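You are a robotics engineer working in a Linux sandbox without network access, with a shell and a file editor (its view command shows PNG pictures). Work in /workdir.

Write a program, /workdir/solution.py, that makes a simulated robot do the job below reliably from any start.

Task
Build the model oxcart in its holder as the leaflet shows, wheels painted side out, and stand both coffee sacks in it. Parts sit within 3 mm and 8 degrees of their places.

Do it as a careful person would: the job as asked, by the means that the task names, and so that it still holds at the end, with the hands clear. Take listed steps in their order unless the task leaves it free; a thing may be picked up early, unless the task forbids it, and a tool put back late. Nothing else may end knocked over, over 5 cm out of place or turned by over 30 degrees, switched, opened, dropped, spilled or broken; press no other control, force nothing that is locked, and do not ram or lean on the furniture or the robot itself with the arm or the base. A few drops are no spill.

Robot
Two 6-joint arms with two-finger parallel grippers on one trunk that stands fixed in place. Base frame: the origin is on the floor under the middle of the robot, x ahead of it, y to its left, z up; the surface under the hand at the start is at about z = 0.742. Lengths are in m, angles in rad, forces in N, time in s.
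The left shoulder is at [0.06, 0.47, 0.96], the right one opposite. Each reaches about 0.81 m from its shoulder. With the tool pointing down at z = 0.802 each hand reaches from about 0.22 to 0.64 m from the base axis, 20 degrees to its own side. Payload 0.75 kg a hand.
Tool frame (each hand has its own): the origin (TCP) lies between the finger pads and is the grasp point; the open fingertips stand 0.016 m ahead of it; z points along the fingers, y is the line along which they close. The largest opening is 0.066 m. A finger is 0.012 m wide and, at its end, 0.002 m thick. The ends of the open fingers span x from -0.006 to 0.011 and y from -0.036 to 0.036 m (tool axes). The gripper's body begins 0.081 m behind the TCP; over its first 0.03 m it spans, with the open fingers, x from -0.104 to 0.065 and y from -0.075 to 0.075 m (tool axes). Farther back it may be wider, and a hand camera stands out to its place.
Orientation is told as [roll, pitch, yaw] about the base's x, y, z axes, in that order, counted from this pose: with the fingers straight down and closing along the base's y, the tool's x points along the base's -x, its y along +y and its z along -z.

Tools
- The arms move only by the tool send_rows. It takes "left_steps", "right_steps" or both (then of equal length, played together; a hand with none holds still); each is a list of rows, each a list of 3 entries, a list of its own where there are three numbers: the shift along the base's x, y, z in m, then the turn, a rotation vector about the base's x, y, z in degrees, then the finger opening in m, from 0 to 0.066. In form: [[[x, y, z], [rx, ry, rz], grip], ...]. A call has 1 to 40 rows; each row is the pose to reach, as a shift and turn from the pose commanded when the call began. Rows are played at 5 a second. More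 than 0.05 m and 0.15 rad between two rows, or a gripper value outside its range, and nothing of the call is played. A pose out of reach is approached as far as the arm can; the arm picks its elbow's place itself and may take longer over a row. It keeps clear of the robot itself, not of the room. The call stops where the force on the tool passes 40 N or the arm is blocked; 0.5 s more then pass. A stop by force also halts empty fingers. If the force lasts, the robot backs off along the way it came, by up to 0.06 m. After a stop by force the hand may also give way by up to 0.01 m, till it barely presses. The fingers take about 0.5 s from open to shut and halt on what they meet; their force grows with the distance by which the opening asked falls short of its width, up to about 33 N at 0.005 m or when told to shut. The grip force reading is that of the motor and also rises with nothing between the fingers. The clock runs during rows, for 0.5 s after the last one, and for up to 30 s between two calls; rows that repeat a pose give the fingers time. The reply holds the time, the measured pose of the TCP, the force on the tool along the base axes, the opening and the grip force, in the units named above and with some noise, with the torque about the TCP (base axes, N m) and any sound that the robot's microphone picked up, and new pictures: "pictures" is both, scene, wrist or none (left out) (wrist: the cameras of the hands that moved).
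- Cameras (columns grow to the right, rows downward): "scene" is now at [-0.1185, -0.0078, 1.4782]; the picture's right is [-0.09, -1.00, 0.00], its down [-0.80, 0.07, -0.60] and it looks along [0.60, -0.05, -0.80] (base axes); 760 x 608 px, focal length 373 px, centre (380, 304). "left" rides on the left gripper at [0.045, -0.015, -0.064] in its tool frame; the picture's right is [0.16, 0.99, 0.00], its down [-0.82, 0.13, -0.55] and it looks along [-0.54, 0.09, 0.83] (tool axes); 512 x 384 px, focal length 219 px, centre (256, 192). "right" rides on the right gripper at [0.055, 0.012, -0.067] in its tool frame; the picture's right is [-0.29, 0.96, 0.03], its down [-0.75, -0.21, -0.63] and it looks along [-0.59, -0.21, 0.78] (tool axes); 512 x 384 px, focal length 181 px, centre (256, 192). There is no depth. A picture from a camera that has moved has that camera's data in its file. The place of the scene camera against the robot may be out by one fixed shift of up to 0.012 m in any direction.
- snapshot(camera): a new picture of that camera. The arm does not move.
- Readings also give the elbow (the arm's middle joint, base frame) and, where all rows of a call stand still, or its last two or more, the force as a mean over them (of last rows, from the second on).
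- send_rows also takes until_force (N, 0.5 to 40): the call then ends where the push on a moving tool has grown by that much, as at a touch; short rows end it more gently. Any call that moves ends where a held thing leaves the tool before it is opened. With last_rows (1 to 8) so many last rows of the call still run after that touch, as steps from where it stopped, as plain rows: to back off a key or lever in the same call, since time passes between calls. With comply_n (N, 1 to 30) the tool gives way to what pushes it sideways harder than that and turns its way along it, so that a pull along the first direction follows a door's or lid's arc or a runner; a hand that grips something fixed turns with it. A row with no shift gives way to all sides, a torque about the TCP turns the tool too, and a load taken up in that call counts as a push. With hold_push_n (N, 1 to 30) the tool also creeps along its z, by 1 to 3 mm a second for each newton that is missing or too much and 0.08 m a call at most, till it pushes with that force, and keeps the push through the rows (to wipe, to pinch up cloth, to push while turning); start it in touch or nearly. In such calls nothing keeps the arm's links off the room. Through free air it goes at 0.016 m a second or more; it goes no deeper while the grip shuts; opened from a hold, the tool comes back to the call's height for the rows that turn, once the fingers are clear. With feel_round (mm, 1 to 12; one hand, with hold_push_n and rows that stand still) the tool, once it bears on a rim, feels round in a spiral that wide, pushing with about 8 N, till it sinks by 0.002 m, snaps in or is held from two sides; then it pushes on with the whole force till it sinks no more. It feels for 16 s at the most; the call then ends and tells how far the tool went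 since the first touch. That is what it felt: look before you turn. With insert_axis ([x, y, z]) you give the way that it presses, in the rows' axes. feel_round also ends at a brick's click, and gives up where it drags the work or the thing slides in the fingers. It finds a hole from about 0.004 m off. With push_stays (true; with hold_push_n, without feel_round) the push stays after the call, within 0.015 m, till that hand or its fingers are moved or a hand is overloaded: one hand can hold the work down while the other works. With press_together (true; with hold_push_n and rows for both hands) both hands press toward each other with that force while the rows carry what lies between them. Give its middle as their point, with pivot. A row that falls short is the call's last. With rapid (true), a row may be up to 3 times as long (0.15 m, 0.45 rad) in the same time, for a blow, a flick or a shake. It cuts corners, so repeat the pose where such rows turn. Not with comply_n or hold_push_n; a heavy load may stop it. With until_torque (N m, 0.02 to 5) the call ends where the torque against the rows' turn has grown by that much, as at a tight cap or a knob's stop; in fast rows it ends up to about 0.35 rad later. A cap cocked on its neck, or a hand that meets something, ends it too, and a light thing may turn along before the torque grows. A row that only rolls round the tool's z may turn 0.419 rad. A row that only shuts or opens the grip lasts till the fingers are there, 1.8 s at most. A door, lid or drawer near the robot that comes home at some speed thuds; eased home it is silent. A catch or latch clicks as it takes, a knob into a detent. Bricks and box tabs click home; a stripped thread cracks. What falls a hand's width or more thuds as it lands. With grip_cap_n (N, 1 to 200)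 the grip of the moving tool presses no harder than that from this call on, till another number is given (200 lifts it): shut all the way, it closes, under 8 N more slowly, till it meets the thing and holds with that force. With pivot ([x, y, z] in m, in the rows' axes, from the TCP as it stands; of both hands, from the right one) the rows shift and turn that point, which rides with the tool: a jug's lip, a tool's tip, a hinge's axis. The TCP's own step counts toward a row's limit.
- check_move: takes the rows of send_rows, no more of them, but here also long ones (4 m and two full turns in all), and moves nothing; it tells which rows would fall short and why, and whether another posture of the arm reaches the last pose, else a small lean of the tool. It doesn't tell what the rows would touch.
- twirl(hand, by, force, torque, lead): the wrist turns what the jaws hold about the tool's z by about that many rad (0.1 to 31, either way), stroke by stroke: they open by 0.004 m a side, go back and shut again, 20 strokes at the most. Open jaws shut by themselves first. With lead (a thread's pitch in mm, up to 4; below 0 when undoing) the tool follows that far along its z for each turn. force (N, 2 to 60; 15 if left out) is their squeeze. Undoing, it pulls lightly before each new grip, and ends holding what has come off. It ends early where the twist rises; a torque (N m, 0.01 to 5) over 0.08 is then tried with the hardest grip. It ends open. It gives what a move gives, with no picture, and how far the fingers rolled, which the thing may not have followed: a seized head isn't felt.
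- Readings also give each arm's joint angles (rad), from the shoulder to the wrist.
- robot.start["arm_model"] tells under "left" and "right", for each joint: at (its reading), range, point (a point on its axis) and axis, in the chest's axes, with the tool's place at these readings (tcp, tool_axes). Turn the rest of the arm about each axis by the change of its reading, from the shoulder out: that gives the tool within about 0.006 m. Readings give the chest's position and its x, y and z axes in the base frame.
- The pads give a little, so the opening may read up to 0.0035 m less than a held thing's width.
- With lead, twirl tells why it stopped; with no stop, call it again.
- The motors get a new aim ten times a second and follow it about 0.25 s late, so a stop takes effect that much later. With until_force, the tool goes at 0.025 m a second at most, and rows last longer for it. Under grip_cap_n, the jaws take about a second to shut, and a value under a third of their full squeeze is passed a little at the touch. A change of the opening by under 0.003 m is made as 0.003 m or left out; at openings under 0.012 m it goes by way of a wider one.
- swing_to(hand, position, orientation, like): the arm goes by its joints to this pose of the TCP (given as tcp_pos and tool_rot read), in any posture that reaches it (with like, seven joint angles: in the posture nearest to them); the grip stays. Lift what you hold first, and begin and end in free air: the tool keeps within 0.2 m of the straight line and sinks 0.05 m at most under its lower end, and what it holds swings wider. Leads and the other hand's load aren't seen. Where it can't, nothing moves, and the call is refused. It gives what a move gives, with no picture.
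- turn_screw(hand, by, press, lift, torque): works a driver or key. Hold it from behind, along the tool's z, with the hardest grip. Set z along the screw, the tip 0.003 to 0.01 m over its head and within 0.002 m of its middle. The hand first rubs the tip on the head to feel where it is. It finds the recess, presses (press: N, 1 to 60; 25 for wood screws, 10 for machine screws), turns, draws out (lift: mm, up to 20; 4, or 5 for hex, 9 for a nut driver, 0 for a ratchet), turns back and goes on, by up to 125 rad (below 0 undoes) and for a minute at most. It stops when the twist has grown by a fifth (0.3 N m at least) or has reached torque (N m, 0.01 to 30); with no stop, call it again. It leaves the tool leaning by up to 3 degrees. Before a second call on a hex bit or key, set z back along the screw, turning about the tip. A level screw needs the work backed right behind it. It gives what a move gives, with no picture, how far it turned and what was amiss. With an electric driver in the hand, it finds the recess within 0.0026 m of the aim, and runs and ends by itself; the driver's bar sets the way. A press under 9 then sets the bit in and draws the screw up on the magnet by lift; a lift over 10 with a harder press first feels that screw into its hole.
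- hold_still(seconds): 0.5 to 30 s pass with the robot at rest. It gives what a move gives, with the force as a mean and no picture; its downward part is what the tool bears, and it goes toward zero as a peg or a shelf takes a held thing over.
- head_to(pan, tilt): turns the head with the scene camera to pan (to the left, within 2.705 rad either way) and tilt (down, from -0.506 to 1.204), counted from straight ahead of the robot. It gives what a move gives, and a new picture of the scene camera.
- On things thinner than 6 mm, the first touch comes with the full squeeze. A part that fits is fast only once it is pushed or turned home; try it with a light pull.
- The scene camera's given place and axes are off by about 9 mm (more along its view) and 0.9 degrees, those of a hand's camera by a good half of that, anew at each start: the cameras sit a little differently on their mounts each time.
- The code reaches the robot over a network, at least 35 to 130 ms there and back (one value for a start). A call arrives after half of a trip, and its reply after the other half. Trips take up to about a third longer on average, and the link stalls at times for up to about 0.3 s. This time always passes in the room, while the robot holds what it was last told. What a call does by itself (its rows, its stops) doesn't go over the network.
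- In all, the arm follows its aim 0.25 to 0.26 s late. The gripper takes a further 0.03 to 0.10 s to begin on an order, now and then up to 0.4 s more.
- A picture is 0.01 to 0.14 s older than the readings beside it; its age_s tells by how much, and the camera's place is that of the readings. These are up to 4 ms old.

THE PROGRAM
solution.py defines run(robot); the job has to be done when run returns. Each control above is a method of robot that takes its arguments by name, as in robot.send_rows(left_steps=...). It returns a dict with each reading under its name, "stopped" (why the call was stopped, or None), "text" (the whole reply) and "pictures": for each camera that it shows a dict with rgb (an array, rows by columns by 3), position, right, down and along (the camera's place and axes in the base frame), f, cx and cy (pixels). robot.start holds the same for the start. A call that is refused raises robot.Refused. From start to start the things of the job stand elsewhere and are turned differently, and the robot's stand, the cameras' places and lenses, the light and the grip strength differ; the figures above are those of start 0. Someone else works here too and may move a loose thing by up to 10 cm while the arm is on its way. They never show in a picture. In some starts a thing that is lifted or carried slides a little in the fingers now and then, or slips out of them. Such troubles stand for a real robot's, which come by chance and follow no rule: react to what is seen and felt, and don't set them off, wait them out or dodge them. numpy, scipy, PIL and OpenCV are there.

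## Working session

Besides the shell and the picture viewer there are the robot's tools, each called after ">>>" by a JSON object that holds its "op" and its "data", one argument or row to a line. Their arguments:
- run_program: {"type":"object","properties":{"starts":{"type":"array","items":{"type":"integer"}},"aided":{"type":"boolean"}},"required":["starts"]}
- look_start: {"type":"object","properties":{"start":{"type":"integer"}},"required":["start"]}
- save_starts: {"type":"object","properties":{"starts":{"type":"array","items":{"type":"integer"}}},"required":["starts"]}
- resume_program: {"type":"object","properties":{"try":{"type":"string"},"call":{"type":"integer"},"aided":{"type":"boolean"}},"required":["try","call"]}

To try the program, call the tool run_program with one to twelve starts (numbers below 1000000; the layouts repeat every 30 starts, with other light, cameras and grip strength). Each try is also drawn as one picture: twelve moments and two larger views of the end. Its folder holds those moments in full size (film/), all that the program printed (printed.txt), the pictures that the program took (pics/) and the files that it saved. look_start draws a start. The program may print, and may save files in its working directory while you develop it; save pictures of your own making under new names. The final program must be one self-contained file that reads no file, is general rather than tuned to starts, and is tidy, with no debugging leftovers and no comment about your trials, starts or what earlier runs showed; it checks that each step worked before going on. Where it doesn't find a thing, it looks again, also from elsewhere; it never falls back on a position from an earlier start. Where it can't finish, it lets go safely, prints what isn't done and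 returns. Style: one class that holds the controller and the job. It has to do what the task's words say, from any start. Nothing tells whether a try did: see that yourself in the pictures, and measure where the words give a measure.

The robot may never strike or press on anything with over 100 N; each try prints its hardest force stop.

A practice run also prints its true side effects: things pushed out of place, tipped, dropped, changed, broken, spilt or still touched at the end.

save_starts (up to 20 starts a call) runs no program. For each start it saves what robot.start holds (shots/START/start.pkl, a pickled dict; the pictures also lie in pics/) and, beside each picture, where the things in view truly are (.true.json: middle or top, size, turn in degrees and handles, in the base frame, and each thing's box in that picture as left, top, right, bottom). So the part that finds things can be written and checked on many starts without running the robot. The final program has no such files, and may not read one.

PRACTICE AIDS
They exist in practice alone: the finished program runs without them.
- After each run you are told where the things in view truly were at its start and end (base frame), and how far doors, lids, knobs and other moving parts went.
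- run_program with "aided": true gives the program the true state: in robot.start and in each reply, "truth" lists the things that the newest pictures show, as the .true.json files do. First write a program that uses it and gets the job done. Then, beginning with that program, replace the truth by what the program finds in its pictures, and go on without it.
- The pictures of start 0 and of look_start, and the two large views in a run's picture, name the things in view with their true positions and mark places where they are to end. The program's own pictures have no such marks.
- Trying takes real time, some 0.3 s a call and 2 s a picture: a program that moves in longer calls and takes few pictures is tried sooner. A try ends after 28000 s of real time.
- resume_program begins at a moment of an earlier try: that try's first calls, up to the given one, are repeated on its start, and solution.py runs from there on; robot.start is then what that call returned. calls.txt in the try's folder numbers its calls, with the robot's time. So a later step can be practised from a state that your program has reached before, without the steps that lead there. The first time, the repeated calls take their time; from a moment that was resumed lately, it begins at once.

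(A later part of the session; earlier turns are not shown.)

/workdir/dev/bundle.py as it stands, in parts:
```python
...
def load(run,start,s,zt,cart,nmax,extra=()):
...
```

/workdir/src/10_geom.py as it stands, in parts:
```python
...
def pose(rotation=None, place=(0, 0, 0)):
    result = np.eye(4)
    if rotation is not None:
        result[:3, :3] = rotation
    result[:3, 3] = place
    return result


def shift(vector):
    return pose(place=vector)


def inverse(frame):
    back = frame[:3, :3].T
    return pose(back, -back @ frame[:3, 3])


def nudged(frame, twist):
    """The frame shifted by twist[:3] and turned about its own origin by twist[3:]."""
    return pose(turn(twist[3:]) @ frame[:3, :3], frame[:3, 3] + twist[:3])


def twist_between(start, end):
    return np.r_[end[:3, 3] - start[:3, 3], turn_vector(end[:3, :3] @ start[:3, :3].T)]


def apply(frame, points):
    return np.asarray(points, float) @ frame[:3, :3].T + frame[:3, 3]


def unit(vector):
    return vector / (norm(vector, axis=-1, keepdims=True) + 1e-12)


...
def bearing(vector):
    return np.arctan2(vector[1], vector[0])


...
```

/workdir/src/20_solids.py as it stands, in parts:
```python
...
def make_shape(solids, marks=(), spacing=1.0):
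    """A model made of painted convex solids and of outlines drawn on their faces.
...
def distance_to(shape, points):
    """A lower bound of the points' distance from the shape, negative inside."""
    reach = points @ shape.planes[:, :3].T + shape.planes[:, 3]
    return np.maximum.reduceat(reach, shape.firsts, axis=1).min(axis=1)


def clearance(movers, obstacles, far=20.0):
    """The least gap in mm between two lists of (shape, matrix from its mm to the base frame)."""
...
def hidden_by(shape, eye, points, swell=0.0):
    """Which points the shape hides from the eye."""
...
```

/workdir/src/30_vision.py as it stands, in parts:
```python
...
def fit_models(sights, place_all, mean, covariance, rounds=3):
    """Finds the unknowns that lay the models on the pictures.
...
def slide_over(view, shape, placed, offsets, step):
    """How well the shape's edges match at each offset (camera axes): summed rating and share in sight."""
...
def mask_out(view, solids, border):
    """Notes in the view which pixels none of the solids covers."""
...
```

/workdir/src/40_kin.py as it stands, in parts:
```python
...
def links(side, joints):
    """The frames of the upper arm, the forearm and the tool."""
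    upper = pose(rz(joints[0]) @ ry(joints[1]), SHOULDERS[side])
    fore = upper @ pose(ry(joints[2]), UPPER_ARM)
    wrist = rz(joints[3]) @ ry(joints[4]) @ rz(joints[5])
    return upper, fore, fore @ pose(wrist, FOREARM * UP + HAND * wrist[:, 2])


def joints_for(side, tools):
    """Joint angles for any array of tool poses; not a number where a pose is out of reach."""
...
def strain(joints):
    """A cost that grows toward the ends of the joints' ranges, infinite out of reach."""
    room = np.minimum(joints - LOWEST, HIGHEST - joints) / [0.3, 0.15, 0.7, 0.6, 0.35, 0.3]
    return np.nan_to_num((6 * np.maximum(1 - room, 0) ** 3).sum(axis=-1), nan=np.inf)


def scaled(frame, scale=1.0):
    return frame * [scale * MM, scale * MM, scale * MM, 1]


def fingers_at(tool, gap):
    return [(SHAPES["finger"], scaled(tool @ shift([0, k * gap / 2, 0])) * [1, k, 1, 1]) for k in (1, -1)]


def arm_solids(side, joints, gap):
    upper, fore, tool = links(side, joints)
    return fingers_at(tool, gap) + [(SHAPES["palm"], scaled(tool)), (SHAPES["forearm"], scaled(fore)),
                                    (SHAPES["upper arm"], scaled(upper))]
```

```bash
cd /workdir && cat > src/50_class.py <<'E'

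# ---------------------------------------------------------------- the controller and the job

SCALE, CART = 0, slice(1, 5)
MOUNT = {"scene": slice(5, 11), "left": slice(11, 17), "right": slice(17, 23)}
OFFSETS = {"left": slice(23, 29), "right": slice(29, 35)}
STRAY = np.array([1.2, 1.0, 1.0, 3.0, 3.0, 3.0]) * 1e-3
SAG = np.array([0, -7, -7, 0, 0, 0]) * 1e-3
FRICTION = np.array([2.5, 11, 6, 5, 4, 6]) * 1e-3


class Trouble(Exception):
    """A step went wrong; it may be tried again."""


class OxcartBuilder:
    def __init__(self, robot):
        self.robot = robot
        self.rng = np.random.default_rng(1)
        self.arms = {side: Record(side=side, grip=WIDE, held=None, stray=np.zeros(6), way=np.zeros(6, int),
                                  lag=np.array([SAG - FRICTION, SAG + FRICTION])) for side in SIDES}
        self.tuning = np.zeros(35)
        self.tuning[SCALE] = 1
        self.table = 0.742
        self.bodies = []
        self.note(robot.start)
        for arm in self.arms.values():
            arm.aim = arm.read + SAG
            arm.mount = inverse(links(arm.side, arm.read)[2]) @ self.stated_eye(robot.start["pictures"][arm.side])

    # ------------------------------------------------------------ what is where

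    def note(self, reply):
        for side, arm in self.arms.items():
            if side + "_finger_gap" in reply:
                arm.read = np.delete(reply[side + "_joint angles"], 2) * READING_SIGNS[side]
                arm.gap = reply[side + "_finger_gap"]
        return reply

    @property
    def mm(self):
        """One millimetre of the models, in metres."""
        return self.tuning[SCALE] * MM

    def joints(self, arm):
        return arm.read + self.tuning[OFFSETS[arm.side]] + arm.stray

    def tool(self, arm):
        return links(arm.side, self.joints(arm))[2]

    def where(self, body):
        return self.tool(body.holder) @ body.pose if body.holder else body.pose

    def solid(self, body, frame=None):
        return body.shape, scaled(self.where(body) if frame is None else frame, self.tuning[SCALE])

    def robot_solids(self, side):
        return arm_solids(side, self.joints(self.arms[side]), self.arms[side].gap)

    def scenery(self, *without):
        return [self.solid(body) for body in self.bodies
                if body.known and not body.holder and not any(body is other for other in without)]

    def room(self, movers, obstacles, far=20.0):
        """The least gap in mm from the movers to the obstacles and the table."""
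        lowest = min(apply(matrix, shape.corners)[:, 2].min() for shape, matrix in movers)
        return clearance(movers, obstacles, min(far, (lowest - self.table) / MM))

    def arm_room(self, arm, joints, obstacles, far=20.0):
        movers = arm_solids(arm.side, joints, arm.gap)[:4]
        if arm.held:
            movers.append(self.solid(arm.held, links(arm.side, joints)[2] @ arm.held.pose))
        return self.room(movers, obstacles, far)

    def add_body(self, kind, frame=None):
        body = Record(kind=kind, shape=SHAPES[kind], pose=frame, doubt=None, holder=None, known=frame is not None,
                      home=None)
        self.bodies.append(body)
        return body

    # ------------------------------------------------------------ moving

    def play(self, arm, aims, **options):
        """Sends joint aims as rows."""
        steps = [arm.aim]
        for joints in aims:
            twist = twist_between(links(arm.side, steps[-1])[2], links(arm.side, joints)[2])
            steps += list(np.linspace(steps[-1], joints, 2 + int(max(norm(twist[:3]) / 0.045, norm(twist[3:]) / 0.14)))[1:])
        for first in range(1, len(steps), 40):
            part, start = steps[first:first + 40], links(arm.side, arm.aim)[2]
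            twists = [twist_between(start, links(arm.side, joints)[2]) for joints in part]
            rows = [[twist[:3].tolist(), (twist[3:] / DEG).tolist(), float(arm.grip)] for twist in twists]
            reply = self.note(self.robot.send_rows(**{arm.side + "_steps": rows}, **options))
            arm.aim = arm.read.copy() if reply["stopped"] else part[-1]
            if reply["stopped"]:
                raise Trouble(reply["stopped"])

    def follow(self, arm, path, pace=0.03, free=True):
        """Moves along true joint angles, leading each joint by what its friction holds back.

        pace is the tool's way per row. In free air the lag that is left corrects the next move.
        """
        path = np.array([self.joints(arm), *path])
        if not np.isfinite(path).all():
            raise Trouble("out of reach")
        path = np.vstack([path[:1]] + [np.linspace(a, b, 2 + int(np.abs(b - a).max() / 0.1))[1:]
                                       for a, b in zip(path, path[1:])])
        tools = [links(arm.side, joints)[2] for joints in path]
        twists = np.array([twist_between(a, b) for a, b in zip(tools, tools[1:])])
        effort = np.r_[0, np.cumsum(np.max([norm(twists[:, :3], axis=1) / pace, norm(twists[:, 3:], axis=1) / 0.115,
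                                            np.abs(np.diff(path, axis=0)).max(axis=1) / 0.16], axis=0) + 1e-6)]
        count = int(effort[-1] + 1.5 * np.sqrt(min(effort[-1], 5))) + 1
        speed = np.minimum(np.minimum(np.arange(count) + 1, count - np.arange(count)), 4)
        wanted = np.array([np.interp(np.cumsum(speed) / speed.sum() * effort[-1], effort, joint) for joint in path.T]).T
        aims, reached, moved = [arm.aim], arm.read.copy(), np.zeros(6, bool)
        for joints in wanted - (path[0] - arm.read):
            moving = np.abs(joints - reached) > np.where(moved & ((joints > reached) == arm.way), 0, 6e-4)
            arm.way = np.where(moving, joints > reached, arm.way)
            aims.append(np.where(moving, joints + np.choose(arm.way, arm.lag), aims[-1]))
            reached, moved = np.where(moving, joints, reached), moved | moving
        self.play(arm, aims[1:] + aims[-1:])
        if free:
            for joint in np.flatnonzero(moved):
                way = arm.way[joint]
                arm.lag[way, joint] += 0.6 * (arm.aim[joint] - arm.read[joint] - arm.lag[way, joint])
            arm.lag = np.clip(arm.lag, SAG - 3 * FRICTION, SAG + 3 * FRICTION)

    def glide(self, arm, *tools, pace=0.012, free=True):
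        """Moves the tool in straight lines."""
        frames = [self.tool(arm)]
        for tool in tools:
            start = frames[-1]
            twist = twist_between(start, tool)
            frames += [nudged(start, twist * u) for u in np.linspace(0, 1, 2 + int(norm(twist[:3]) / 0.01))[1:]]
        self.follow(arm, joints_for(arm.side, np.array(frames[1:])), pace, free)

    def raised(self, arm, joints, height):
        """Joint angles with the tool so much higher, turned as it is, and drawn in if need be."""
        tool = links(arm.side, joints)[2]
        inward = unit((SHOULDERS[arm.side] - tool[:3, 3]) * [1, 1, 0])
        for back in (0, 0.03, 0.06, 0.1, -0.05):
            result = joints_for(arm.side, shift(height * UP + back * inward) @ tool)
            if np.abs(result - joints).max() < 1.2:
                return result
        return joints - [0, 2 * height, 0, 0, 0, 0]

    def travel(self, arm, goal):
        """Goes to joint angles by a way that is clear of everything known."""
        start, obstacles = self.joints(arm), self.scenery() + self.robot_solids(OTHER[arm.side])
        ends = [(joints, self.arm_room(arm, joints, obstacles)) for joints in (start, goal)]
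        lever = np.array([650, 650, 450, 200, 220, 110])

        def is_clear(route):
            samples = np.vstack([np.linspace(a, b, 2 + int(norm((b - a) * lever) / 22)) for a, b in zip(route, route[1:])])
            for joints in self.rng.permutation(samples):
                margin = min([18] + [min(0.7 * room, room - 1) + 0.08 * norm((joints - end) * lever) for end, room in ends])
                if self.arm_room(arm, joints, obstacles, margin + 1) < margin:
                    return False
            return True

        lifts = sorted(itertools.product((0, 0.04, 0.09, 0.16), repeat=2), key=sum)
        for attempt in range(120):
            first, last = lifts[attempt] if attempt < len(lifts) else self.rng.uniform(0.02, 0.16, 2)
            route = [start, self.raised(arm, start, first), self.raised(arm, goal, last), goal]
            if attempt >= len(lifts):
                middle = (route[1] + route[2]) / 2 + self.rng.normal(size=6) * [0.3, 0.2, 0.2, 0.4, 0.3, 0.6] + [0, -0.4, 0.3, 0, 0, 0]
                route.insert(2, np.clip(middle, LOWEST + 0.15, HIGHEST - 0.1))
            if is_clear(route):
                self.follow(arm, route[1:])
                arm.stray = arm.stray * np.exp(-norm(goal - start))
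                return
        raise Trouble("no clear way")

    def set_grip(self, arm, opening, **options):
        arm.grip = min(opening, WIDE)
        self.play(arm, [arm.aim] * 3, **options)

    def parking(self, arm):
        return np.array([0.0, -0.45, 1.9, 0, 1.4, 0]) + 0.15 * np.sign(SHOULDERS[arm.side][1]) * np.eye(6)[0]

    def park(self, arm):
        if np.abs(self.joints(arm) - self.parking(arm))[:3].max() > 0.1:
            self.travel(arm, self.parking(arm))

    def reset_aim(self, arm):
        """Makes the robot's commanded pose the one that the rows are counted from."""
        tool = links(arm.side, arm.aim)[2]
        r = tool[:3, :3] @ ry(np.pi)
        angles = [np.arctan2(r[2, 1], r[2, 2]), -np.arcsin(r[2, 0]), np.arctan2(r[1, 0], r[0, 0])]
        self.note(self.robot.swing_to(hand=arm.side, position=tool[:3, 3].tolist(), orientation=list(map(float, angles)),
                                      like=np.insert(arm.aim * READING_SIGNS[arm.side], 2, 0).tolist()))

E
cat > src/60_see.py <<'E'
    # ------------------------------------------------------------ seeing

    @staticmethod
    def stated_eye(picture):
        left, _, right = np.linalg.svd(np.array([picture["right"], picture["down"], picture["along"]]).T)
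        return pose(left @ right, picture["position"])

    def eye(self, view, tuning, stray):
        """The camera's pose when it took the view."""
        if view.camera == "scene":
            return view.stated @ nudged(np.eye(4), tuning[MOUNT["scene"]])
        tool = links(view.camera, view.read[view.camera] + tuning[OFFSETS[view.camera]] + stray)[2]
        return tool @ self.arms[view.camera].mount @ nudged(np.eye(4), tuning[MOUNT[view.camera]])

    def snap(self, camera):
        picture = self.note(self.robot.snapshot(camera=camera))["pictures"][camera]
        view = Record(camera=camera, rgb=np.ascontiguousarray(picture["rgb"], np.uint8), f=float(picture["f"]),
                      centre=np.array([picture["cx"], picture["cy"]], np.float32) - 0.5, stated=self.stated_eye(picture),
                      palette=np.array(list(COLOURS.values()), np.float32), cache={},
                      read={side: arm.read for side, arm in self.arms.items()},
                      gap={side: arm.gap for side, arm in self.arms.items()})
        self.register(view, {side: arm.stray for side, arm in self.arms.items()})
        return view

    def register(self, view, strays):
        """Notes in the view where its camera and the robot's parts were."""
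        view.eye, view.robot = self.eye(view, self.tuning, strays.get(view.camera, 0)), []
        for side in SIDES:
            solids = arm_solids(side, view.read[side] + self.tuning[OFFSETS[side]] + strays.get(side, 0), view.gap[side])
            view.robot += solids[:2] if side == view.camera else solids

    def sight(self, view, body, margin=0.3):
        others = [(self.solid(other), 0 if other.kind in STOCKED else margin)
                  for other in self.bodies if other.known and other is not body]
        others += [(solid, 0.8) for solid in view.robot]
        return Record(view=view, body=body, shape=body.shape,
                      screens=[(shape, np.linalg.inv(matrix) @ view.eye, swell) for (shape, matrix), swell in others])

    def viewpoint(self, arm, target, heading, lean, distance, roll=None, avoid=(), margin=20, subject=None):
        """Joint angles from which the hand's camera sees the target about from the wished direction."""
        lens = apply(arm.mount, self.tuning[MOUNT[arm.side]][:3])
        grid = np.array(list(itertools.product(np.arange(-6, 6) * 25 * DEG, np.arange(-3, 4) * 12 * DEG)))
        gazes = np.array([aim(heading + a, np.clip(lean + b, 0, 80 * DEG)) for a, b in grid])
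        rolls = np.array([rz(k * np.pi / 6) @ ry(0.28) for k in range(12)])
        ranges = distance * np.array([1, 1.25, 1.6, 2.2])
        tools = np.zeros((len(gazes), len(rolls), len(ranges), 4, 4))
        tools[..., :3, :3] = (gazes[:, None] @ rolls)[:, :, None]
        eyes = target - gazes[:, None, None, :, 2] * ranges[:, None] + 0 * tools[..., :3, 3]
        tools[..., :3, 3] = eyes - tools[..., :3, :3] @ lens
        joints = joints_for(arm.side, tools)
        cost = (0.3 * strain(joints) + 8 * (1 - gazes[:, :, 2] @ aim(heading, lean)[:, 2])[:, None, None]
                + 3 * np.log(ranges / distance))
        cost += np.nan_to_num(0.15 * np.abs(joints - self.joints(arm)).max(axis=-1) if roll is None
                              else 0.5 * np.abs(joints[..., 5] - roll))
        obstacles = self.scenery() + self.robot_solids(OTHER[arm.side]) + list(avoid)
        screens = self.scenery(subject) + (list(avoid) or self.robot_solids(OTHER[arm.side]))
        for shape, matrix in screens:
            back = np.linalg.inv(matrix)
            if distance_to(shape, apply(back, [target]))[0] > 0:
                cost += 5 * hidden_by(shape, apply(back, target), apply(back, eyes[:, 0].reshape(-1, 3))).reshape(-1, 1, len(ranges))
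        for index in np.argsort(cost, axis=None)[:300]:
            choice = joints.reshape(-1, 6)[index]
            if np.isfinite(choice).all() and self.arm_room(arm, choice, obstacles, margin + 1) >= margin:
                return choice
        raise Trouble("nowhere to look from")

    # ------------------------------------------------------------ calibrating

    @staticmethod
    def cart_frame(tuning):
        return pose(rz(tuning[CART][3]), tuning[CART][:3])

    def adopt(self, tuning):
        self.tuning = tuning
        self.cart.pose = self.cart_frame(tuning)
        self.table = self.cart.pose[2, 3] - BED_HEIGHT * self.mm

    def fit_mount(self, arm):
        """Finds where the camera sits on the hand from the fingers in its pictures."""
        views = []
        for opening in (0.025, WIDE):
            self.set_grip(arm, opening)
            views.append(self.snap(arm.side))
        sights = [Record(view=view, shape=SHAPES["finger tip"], screens=(), matrix=matrix)
                  for view in views for _, matrix in fingers_at(np.eye(4), view.gap[arm.side])]

        def place_all(values):
            return np.array([inverse(arm.mount @ nudged(np.eye(4), values)) @ sight.matrix for sight in sights])

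        results = []
        for x, y, z in itertools.product((-3, 3), (-3, 3), (-20, -10, 0, 10, 20)):
            values, _ = fit_models(sights, place_all, np.array([x, y, z, 0, 0, 0]) * MM,
                                   np.diag([3, 3, 5, 6, 6, 6]) ** 2 * 1e-6, 4)
            results.append((np.mean([sight.score for sight in sights]), values))
        self.tuning[MOUNT[arm.side]] = max(results, key=lambda result: result[0])[1]

    def learn_from(self, view, doubt):
        """Corrects the tuning from the cart in one view, and returns the doubt that is left."""
        self.register(view, {})
        sight = self.sight(view, self.cart, 4)

        def place_all(values):
            return (inverse(self.eye(view, values, values[35:])) @ scaled(self.cart_frame(values), values[SCALE]))[None]

        joint = np.diag(np.r_[np.zeros(35), STRAY ** 2])
        joint[:35, :35] = doubt
        values, joint = fit_models([sight], place_all, np.r_[self.tuning, np.zeros(6)], joint, 4)
        view.score = sight.score
        if sight.count < 60 or sight.score < 0.6:
            return doubt
        self.adopt(values[:35])
        return joint[:35, :35]

    def calibrate(self):
        """Finds the cart, and with it the model's size and the errors of the joints and cameras."""
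        scene = self.snap("scene")
        self.cart = self.add_body("cart", self.search([scene], SHAPES["cart"], BED_HEIGHT, np.arange(-32, 33, 4) * DEG)[0])
        self.tuning[CART] = np.r_[self.cart.pose[:3, 3], bearing(self.cart.pose[:, 0])]
        self.leaflet = self.add_body("leaflet", self.search([scene], SHAPES["leaflet"], 0, np.arange(-32, 33, 4) * DEG)[0])
        for arm in self.arms.values():
            self.fit_mount(arm)
        first = np.diag(np.r_[50, 20, 20, 8, 50, 6, 6, 12, 12, 12, 12, [1.5, 1.5, 2, 6, 6, 6] * 2,
                              [20, 6, 6, 40, 15, 40] * 2] * 1e-3) ** 2
        doubt, views = self.learn_from(scene, first), [scene]
        unknown = (make_shape([(box((150, 950), 700, (0, 105)), "plain")], spacing=50), scaled(shift(self.table * UP)))
        for arm in self.arms.values():
            side = np.sign(SHOULDERS[arm.side][1])
            for x, y, turned, lean, distance, roll in SURVEY:
                target = apply(self.cart.pose, [x * MM, 0, -0.03]) if y is None else np.array([x * MM, side * y * MM, self.table])
                heading = bearing(target - SHOULDERS[arm.side]) + side * turned * DEG
                self.travel(arm, self.viewpoint(arm, target, heading, lean * DEG, distance * MM, side * roll * DEG,
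                                                [unknown], 30, self.cart))
                views.append(self.snap(arm.side))
                doubt = self.learn_from(views[-1], doubt)
            self.park(arm)
        doubt = first / 4
        for view in sorted(views, key=lambda view: -view.score):
            doubt = self.learn_from(view, doubt)
        for view in views:
            self.register(view, {})
        return views

    # ------------------------------------------------------------ finding things

    def search(self, views, shape, height, yaws, count=1):
        """The poses on the table at which the shape matches the views best."""
        grid = np.array([(x, y, 0) for x in np.arange(-0.1, 0.1, 0.007) for y in np.arange(-0.1, 0.1, 0.007)])
        found = []
        for view in views:
            mask_out(view, view.robot + self.scenery(), 2)
        for x, y, yaw in itertools.product((0.32, 0.52, 0.72), (-0.5, -0.3, -0.1, 0.1, 0.3, 0.5), yaws):
            frame = pose(rz(yaw), [x, y, self.table + height * self.mm])
            total, shown = np.sum([slide_over(view, shape, inverse(view.eye) @ scaled(frame, self.tuning[SCALE]),
                                              grid @ view.eye[:3, :3], 2) for view in views], axis=0)
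            rating = total / (shown + 0.5)
            found.append((rating.max(), shift(grid[rating.argmax()]) @ frame))
        return [frame for _, frame in sorted(found, key=lambda result: -result[0])[:count]]

E
cat > src/45_job.py <<'E'

# ---------------------------------------------------------------- the job's data

# Where each hand looks at first: x and y in mm (no y: along the cart), heading from the arm's own and lean
# of the view in degrees, distance in mm, and wrist roll in degrees.
SURVEY = [(-40, None, 0, 30, 300, 0), (-20, None, 35, 50, 200, -40), (10, None, 60, 60, 220, -120),
          (-30, None, 0, 65, 200, -160), (-120, None, -30, 45, 180, -90), (330, 170, 0, 15, 260, -30),
          (330, 400, 0, 20, 260, 0), (590, 400, 0, 20, 260, 0), (620, 170, 0, 15, 260, 30),
          (90, None, -50, 35, 200, 60), (20, None, -45, 65, 220, 130), (0, None, 0, 20, 170, 20)]

E
cat > src/90_run.py <<'E'

def run(robot):
    OxcartBuilder(robot).work()
E
cat > dev/debug.py <<'E'


# ======================= development harness
import pickle, time, os, sys, traceback
cv2.setNumThreads(1)
try:
    import ctypes, glob as _g
    for _f in _g.glob(os.path.dirname(np.__file__)+'/../*.libs/*openblas*'):
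        _l=ctypes.CDLL(_f)
        for _n in ('scipy_openblas_set_num_threads64_','scipy_openblas_set_num_threads','openblas_set_num_threads64_','openblas_set_num_threads'):
            if hasattr(_l,_n): getattr(_l,_n)(1)
except Exception: pass
np.set_printoptions(precision=2, suppress=True, linewidth=220, legacy='1.25')
class Counted:
    def __init__(s, robot): s.r=robot; s.start=robot.start; s.Refused=robot.Refused; s.n=0; s.clock=0; s.wait=0; s.truth={}
    def __getattr__(s, k):
        def f(**a):
            t=time.time(); s.n+=1; r=getattr(s.r,k)(**a); s.wait+=time.time()-t; s.clock=r.get('clock',s.clock); s.last=r
            if r.get('truth'): s.truth=r['truth']
            if r.get('stopped') or 'heard' in r.get('text',''): LOG('!!',k,r.get('stopped'),[l for l in r['text'].split('\n') if 'heard' in l or 'stopped' in l])
            return r
        return f
def LOG(*a):
    with open('log.txt','a') as f: print(f'[{ROBOT.n} {ROBOT.clock:.0f}s]',*[round(float(x),2) if isinstance(x,(float,np.floating)) else x for x in a],file=f)
def strip(v): return Record(**{**{k:x for k,x in vars(v).items() if k not in('clear','robot')},'cache':{}})
class Dev(OxcartBuilder):
    def learn_from(s, view, doubt):
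        d=super().learn_from(view,doubt); LOG('learn',view.camera,view.score,d is not doubt,s.tuning[:5]*1000); return d
def run(robot):
    global ROBOT
    ROBOT=Counted(robot); t=time.time(); b=Dev(ROBOT)
    try: test(b)
    except Exception: LOG(traceback.format_exc()); print(traceback.format_exc()[-600:])
    print(f'calls {ROBOT.n} clock {ROBOT.clock:.0f} real {time.time()-t:.0f} wait {ROBOT.wait:.0f} cpu {time.process_time():.0f}')
E
cat > dev/t_survey.py <<'E'
def test(b):
    for arm in b.arms.values():
        b.park(arm); b.reset_aim(arm)
    views=b.calibrate()
    LOG(b.tuning*1000, b.table*1000)
    pickle.dump(dict(views=[strip(v) for v in views],tuning=b.tuning,start={k:v for k,v in b.robot.start.items()},leaflet=b.leaflet.pose),open('survey.pkl','wb'))
    if os.path.exists('/workdir/tmp/servo'): servo(b)
def servo(b):
    for arm in b.arms.values():
        p=apply(b.cart.pose,[-.03,0,.04]);T=pose(aim(bearing(p-SHOULDERS[arm.side])*1.5,40*DEG),p);b.travel(arm,joints_for(arm.side,T))
        for i in range(30):
            G=shift(b.rng.normal(size=3)*[.004,.002,.001][i//10])@T if i%2==0 else G
            q0=b.joints(arm);b.glide(arm,G,pace=.003);q=joints_for(arm.side,G)
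            LOG('want',((q-q0)*1000).round(0),'err',((b.joints(arm)-q)*1000).round(1),twist_between(G,b.tool(arm))[:3]@rz(q[0])*1000)
        LOG(arm.lag*1000);b.park(arm)
E
cat > dev/mk.sh <<'E'
#!/bin/sh
cd /workdir
if [ -z "$1" ]; then cat src/*.py > solution.py; else cat src/*.py dev/debug.py dev/t_$1.py > solution.py; fi
python -c "import ast;ast.parse(open('solution.py').read())"
E
cat > dev/fake.py <<'E'
# offline dry run of solution.py with a kinematic robot that shows stale pictures
import sys,pickle,os;sys.path.insert(0,'/workdir');import solution as S;import numpy as np
class R:
    class Refused(Exception): pass
    def __init__(s):
        s.start=pickle.load(open('/workdir/shots/0/start.pkl','rb'));s.r=dict(s.start);s.r['pictures']={**s.r['pictures'],**pickle.load(open('/workdir/runs/009_start0/r001.pkl','rb'))['pictures']}
    def send_rows(s,**k):
        for h in S.SIDES:
            if h+'_steps' in k:
                a,b,g=k[h+'_steps'][-1];q=np.delete(s.r[h+'_joint angles'],2)*S.READING_SIGNS[h];q=S.joints_for(h,S.nudged(S.links(h,q+S.SAG)[2],np.r_[a,np.radians(b)]))-S.SAG
                s.r[h+'_joint angles']=np.insert(q*S.READING_SIGNS[h],2,0);s.r[h+'_finger_gap']=g;s.r['clock']+=.5+.2*len(k[h+'_steps'])
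        return dict(s.r,stopped=None)
    snapshot=swing_to=hold_still=send_rows
os.makedirs('/workdir/tmp/fake',exist_ok=True);os.chdir('/workdir/tmp/fake');os.system('rm -f log.txt');S.run(R())
E
chmod +x dev/mk.sh; touch tmp/servo; dev/mk.sh survey && python dev/fake.py
```

```text
calls 127 clock 210 real 16 wait 0 cpu 17
```

```bash
cd /workdir && ls -la src dev tmp | head -80 && wc -l src/*.py && cat dev/mk.sh && cat src/10_geom.py src/20_solids.py
```

```text
dev:
total 64
drwxr-xr-x  2 agent agent 4096 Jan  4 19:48 .
drwxr-xr-x 10 agent agent 4096 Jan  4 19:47 ..
-rw-r--r--  1 agent agent 4321 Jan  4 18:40 base0.py
-rw-r--r--  1 agent agent 8218 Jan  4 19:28 bundle.py
-rw-r--r--  1 agent agent 1889 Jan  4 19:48 debug.py
-rw-r--r--  1 agent agent 1028 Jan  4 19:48 fake.py
-rw-r--r--  1 agent agent  580 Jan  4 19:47 lib.py
-rwxr-xr-x  1 agent agent  193 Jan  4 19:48 mk.sh
-rw-r--r--  1 agent agent 2856 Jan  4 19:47 off.py
-rw-r--r--  1 agent agent 2100 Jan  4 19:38 par.json
-rw-r--r--  1 agent agent 4808 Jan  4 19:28 shapes_p.py
-rw-r--r--  1 agent agent  907 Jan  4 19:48 t_survey.py

src:
total 76
drwxr-xr-x  2 agent agent  4096 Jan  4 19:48 .
drwxr-xr-x 10 agent agent  4096 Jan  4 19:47 ..
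-rw-r--r--  1 agent agent  2164 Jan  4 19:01 10_geom.py
-rw-r--r--  1 agent agent  6056 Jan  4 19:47 20_solids.py
-rw-r--r--  1 agent agent  5794 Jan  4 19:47 25_models.py
-rw-r--r--  1 agent agent 12184 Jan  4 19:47 30_vision.py
-rw-r--r--  1 agent agent  2826 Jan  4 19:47 40_kin.py
-rw-r--r--  1 agent agent   655 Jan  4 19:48 45_job.py
-rw-r--r--  1 agent agent  9763 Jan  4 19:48 50_class.py
-rw-r--r--  1 agent agent  9284 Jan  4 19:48 60_see.py
-rw-r--r--  1 agent agent    49 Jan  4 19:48 90_run.py

tmp:
total 337376
drwxr-xr-x  3 agent agent      4096 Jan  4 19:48 .
drwxr-xr-x 10 agent agent      4096 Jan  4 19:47 ..
-rw-r--r--  1 agent agent 115862825 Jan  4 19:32 Ws.pkl
-rw-r--r--  1 agent agent 107977037 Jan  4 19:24 Ws0.pkl
-rw-r--r--  1 agent agent 117436764 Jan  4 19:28 Ws1.pkl
-rw-r--r--  1 agent agent     44709 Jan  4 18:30 all.txt
-rw-r--r--  1 agent agent      1979 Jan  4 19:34 am.py
-rw-r--r--  1 agent agent       608 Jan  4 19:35 am2.py
-rw-r--r--  1 agent agent       892 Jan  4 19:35 am3.py
-rw-r--r--  1 agent agent       690 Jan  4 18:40 an.py
-rw-r--r--  1 agent agent       728 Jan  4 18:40 an2.py
-rw-r--r--  1 agent agent    138621 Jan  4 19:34 arm.pkl
-rw-r--r--  1 agent agent       626 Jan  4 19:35 armx.pkl
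-rw-r--r--  1 agent agent       454 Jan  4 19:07 b0.py
-rw-r--r--  1 agent agent       705 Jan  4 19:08 b1.py
-rw-r--r--  1 agent agent       260 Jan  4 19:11 b2.py
-rw-r--r--  1 agent agent       613 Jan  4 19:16 b3.py
-rw-r--r--  1 agent agent      1281 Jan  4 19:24 b4.py
-rw-r--r--  1 agent agent       769 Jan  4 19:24 b5.py
-rw-r--r--  1 agent agent      1810 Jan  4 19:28 b6.py
-rw-r--r--  1 agent agent      2696 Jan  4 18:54 ba0.py
-rw-r--r--  1 agent agent       620 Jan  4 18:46 crop.py
-rw-r--r--  1 agent agent       285 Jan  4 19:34 ex.py
-rw-r--r--  1 agent agent      1912 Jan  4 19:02 f2.py
-rw-r--r--  1 agent agent      2272 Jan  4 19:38 f3.py
drwxr-xr-x  2 agent agent      4096 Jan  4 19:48 fake
-rw-r--r--  1 agent agent      1878 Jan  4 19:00 fing.py
-rw-r--r--  1 agent agent       974 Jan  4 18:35 k.py
-rw-r--r--  1 agent agent       612 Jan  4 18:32 lf.py
-rw-r--r--  1 agent agent       402 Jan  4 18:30 ls.py
-rw-r--r--  1 agent agent   2423157 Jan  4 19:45 m.png
-rw-r--r--  1 agent agent   1455545 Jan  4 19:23 m2.png
-rw-r--r--  1 agent agent       724 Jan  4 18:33 mont.py
-rw-r--r--  1 agent agent       941 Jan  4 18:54 pk.py
-rw-r--r--  1 agent agent         0 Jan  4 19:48 servo
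-rw-r--r--  1 agent agent      1433 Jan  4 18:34 st.py
-rw-r--r--  1 agent agent      1216 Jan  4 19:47 t.py
-rw-r--r--  1 agent agent       603 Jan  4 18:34 top.py
   91 src/10_geom.py
  118 src/20_solids.py
   91 src/25_models.py
  219 src/30_vision.py
   55 src/40_kin.py
   10 src/45_job.py
  192 src/50_class.py
  158 src/60_see.py
    3 src/90_run.py
  937 total
#!/bin/sh
cd /workdir
if [ -z "$1" ]; then cat src/*.py > solution.py; else cat src/*.py dev/debug.py dev/t_$1.py > solution.py; fi
python -c "import ast;ast.parse(open('solution.py').read())"
"""Builds the model oxcart with two soft arms, guided by model-based vision."""
import itertools
from types import SimpleNamespace as Record

import cv2
import numpy as np
from scipy.spatial import ConvexHull

MM = 0.001
DEG = np.pi / 180
UP = np.array([0.0, 0.0, 1.0])
norm = np.linalg.norm


# ---------------------------------------------------------------- poses

def turn(vector):
    return cv2.Rodrigues(np.array(vector, float))[0]


def turn_vector(rotation):
    r = rotation
    skew = 0.5 * np.array([r[2, 1] - r[1, 2], r[0, 2] - r[2, 0], r[1, 0] - r[0, 1]])
    sine, cosine = norm(skew), 0.5 * (r[0, 0] + r[1, 1] + r[2, 2] - 1)
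    if sine < 1e-6:
        return skew if cosine > 0 else cv2.Rodrigues(r[:3, :3].copy())[0].ravel()
    return skew * np.arctan2(sine, cosine) / sine


def rx(angle):
    return turn([angle, 0, 0])


def ry(angle):
    return turn([0, angle, 0])


def rz(angle):
    return turn([0, 0, angle])


def pose(rotation=None, place=(0, 0, 0)):
    result = np.eye(4)
    if rotation is not None:
        result[:3, :3] = rotation
    result[:3, 3] = place
    return result


def shift(vector):
    return pose(place=vector)


def inverse(frame):
    back = frame[:3, :3].T
    return pose(back, -back @ frame[:3, 3])


def nudged(frame, twist):
    """The frame shifted by twist[:3] and turned about its own origin by twist[3:]."""
    return pose(turn(twist[3:]) @ frame[:3, :3], frame[:3, 3] + twist[:3])


def twist_between(start, end):
    return np.r_[end[:3, 3] - start[:3, 3], turn_vector(end[:3, :3] @ start[:3, :3].T)]


def apply(frame, points):
    return np.asarray(points, float) @ frame[:3, :3].T + frame[:3, 3]


def unit(vector):
    return vector / (norm(vector, axis=-1, keepdims=True) + 1e-12)


def wrap(angle, period=2 * np.pi):
    return (angle + period / 2) % period - period / 2


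def bearing(vector):
    return np.arctan2(vector[1], vector[0])


def angle_between(a, b):
    return np.arccos(np.clip(unit(a) @ unit(b), -1, 1))


def aim(heading, lean, roll=0.0):
    """Tool axes with the fingers leaning from straight down toward a heading."""
    return rz(heading) @ ry(np.pi - lean) @ rz(roll)


# ---------------------------------------------------------------- shapes (in mm)

def ring(radius, z=0.0, count=24, x=0.0, y=0.0):
    a = (np.arange(count) + 0.5) * 2 * np.pi / count
    return np.c_[x + radius * np.cos(a), y + radius * np.sin(a), np.full(count, z)]


def box(xs, ys, zs):
    spans = [(-s, s) if np.isscalar(s) else s for s in (xs, ys, zs)]
    return np.array(list(itertools.product(*spans)), float)


def lathe(profile, count=24):
    return np.vstack([ring(radius, z, count) for radius, z in profile])


def slab(outline, half):
    return np.array([(x, y, z) for x, z in outline for y in (-half, half)], float)


def hull(points):
    """The bounding planes of a convex solid, and its edges with their two face normals."""
    mesh = ConvexHull(points)
    planes, edges = mesh.equations, []
    for face, neighbours in enumerate(mesh.neighbors):
        for corner, other in enumerate(neighbours):
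            if other > face and planes[face, :3] @ planes[other, :3] < 0.99999:
                a, b = points[np.delete(mesh.simplices[face], corner)]
                edges.append((a, b, planes[face, :3], planes[other, :3]))
    return np.unique(planes.round(5), axis=0), edges


def make_shape(solids, marks=(), spacing=1.0):
    """A model made of painted convex solids and of outlines drawn on their faces.

    A mark is (outline, face normal, paint inside, paint around), counter-clockwise about the normal.
    """
    hulls = [hull(points) for points, _ in solids]
    rows = []

    def sample(a, b, first, second, outward, kind, paint, owner, around="plain"):
        length = norm(b - a)
        count = max(1, round(length / spacing))
        shared = np.r_[(b - a) / length, first, second, outward, length / count, kind, PAINTS.index(paint), owner,
                       PAINTS.index(around)]
        rows.append(np.c_[a + np.outer((np.arange(count) + 0.5) / count, b - a), np.tile(shared, (count, 1))])

    for owner, ((_, paint), (_, edges)) in enumerate(zip(solids, hulls)):
        for a, b, first, second in edges:
            kind = CREASE if first @ second < 0.6 and paint != "black" else SMOOTH
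            sample(a, b, first, second, unit(first + second), kind, paint, owner)
    for outline, normal, paint, around in marks:
        for a, b in zip(outline, np.roll(outline, -1, axis=0)):
            sample(a, b, normal, normal, unit(np.cross(b - a, normal)), MARK, paint, -1, around)
    rows = np.vstack(rows)
    planes = np.vstack([h[0] for h in hulls])
    firsts = np.cumsum([0] + [len(h[0]) for h in hulls[:-1]])
    outside = np.maximum.reduceat(rows[:, :3] @ planes[:, :3].T + planes[:, 3], firsts, axis=1)
    owner = rows[:, 18].astype(int)
    outside[np.arange(len(rows)), owner] = 1
    rows = rows[(outside.min(axis=1) > 0.05) | (owner < 0)]
    corners = np.vstack([points for points, _ in solids])
    middle = (corners.min(axis=0) + corners.max(axis=0)) / 2
    probes = np.vstack([corners, rows[:, :3]])
    probes = probes[np.unique((probes / (2 + spacing)).round(), axis=0, return_index=True)[1]]
    return Record(solids=solids, planes=planes, firsts=firsts, middle=middle, corners=corners,
                  half=corners.max(axis=0) - middle, probes=probes,
                  radius=norm(corners - middle, axis=1).max(), at=rows[:, :3], along=rows[:, 3:6],
                  first=rows[:, 6:9], second=rows[:, 9:12], outward=rows[:, 12:15], length=rows[:, 15],
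                  kind=rows[:, 16].astype(int), paint=rows[:, 17].astype(int), around=rows[:, 19].astype(int),
                  rank=np.arange(len(rows)) * 0.6180339887 % 1)


def distance_to(shape, points):
    """A lower bound of the points' distance from the shape, negative inside."""
    reach = points @ shape.planes[:, :3].T + shape.planes[:, 3]
    return np.maximum.reduceat(reach, shape.firsts, axis=1).min(axis=1)


def clearance(movers, obstacles, far=20.0):
    """The least gap in mm between two lists of (shape, matrix from its mm to the base frame)."""
    middles = np.array([apply(matrix, shape.middle) for shape, matrix in movers])
    radii = np.array([1.1 * shape.radius for shape, _ in movers])
    for other, other_matrix in obstacles:
        back = np.linalg.inv(other_matrix)
        apart = norm(np.maximum(np.abs(apply(back, middles) - other.middle) - other.half, 0), axis=1) - radii
        for index in np.flatnonzero(apart < far):
            shape, relative = movers[index][0], back @ movers[index][1]
            for solid, points in ((other, apply(relative, shape.probes)),
                                  (shape, apply(np.linalg.inv(relative), other.probes))):
                points = points[(np.abs(points - solid.middle) < solid.half + max(far, 0)).all(axis=1)]
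                if len(points):
                    far = min(far, distance_to(solid, points).min())
    return far


def hidden_by(shape, eye, points, swell=0.0):
    """Which points the shape hides from the eye."""
    rays = points - eye
    nearest = np.clip(rays @ (shape.middle - eye) / (rays * rays).sum(axis=1), 0, 1)
    result = norm(eye + rays * nearest[:, None] - shape.middle, axis=1) < shape.radius + swell
    if result.any():
        height = (shape.planes[:, :3] @ eye + shape.planes[:, 3] - swell).astype(np.float32)
        slope = (rays[result] @ shape.planes[:, :3].T + 1e-9).astype(np.float32)
        crossing = -height / slope
        enter = np.maximum.reduceat(np.where(slope < 0, crossing, 0), shape.firsts, axis=1)
        leave = np.minimum.reduceat(np.where(slope > 0, crossing, 1), shape.firsts, axis=1)
        result[result] = ((enter < np.minimum(leave, 1)) & (leave > 0)).any(axis=1)
    return result


SMOOTH, CREASE, MARK = range(3)
COLOURS = {"plain": (120, 120, 120), "black": (35, 35, 33), "hole": (60, 30, 15), "orange": (205, 100, 25),
           "blue": (40, 65, 130), "yellow": (210, 165, 35), "red": (165, 45, 30), "brass": (140, 105, 25),
           "pale": (185, 135, 65), "brown": (105, 62, 45), "burlap": (135, 108, 58), "white": (210, 205, 190)}
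PAINTS = list(COLOURS)
```

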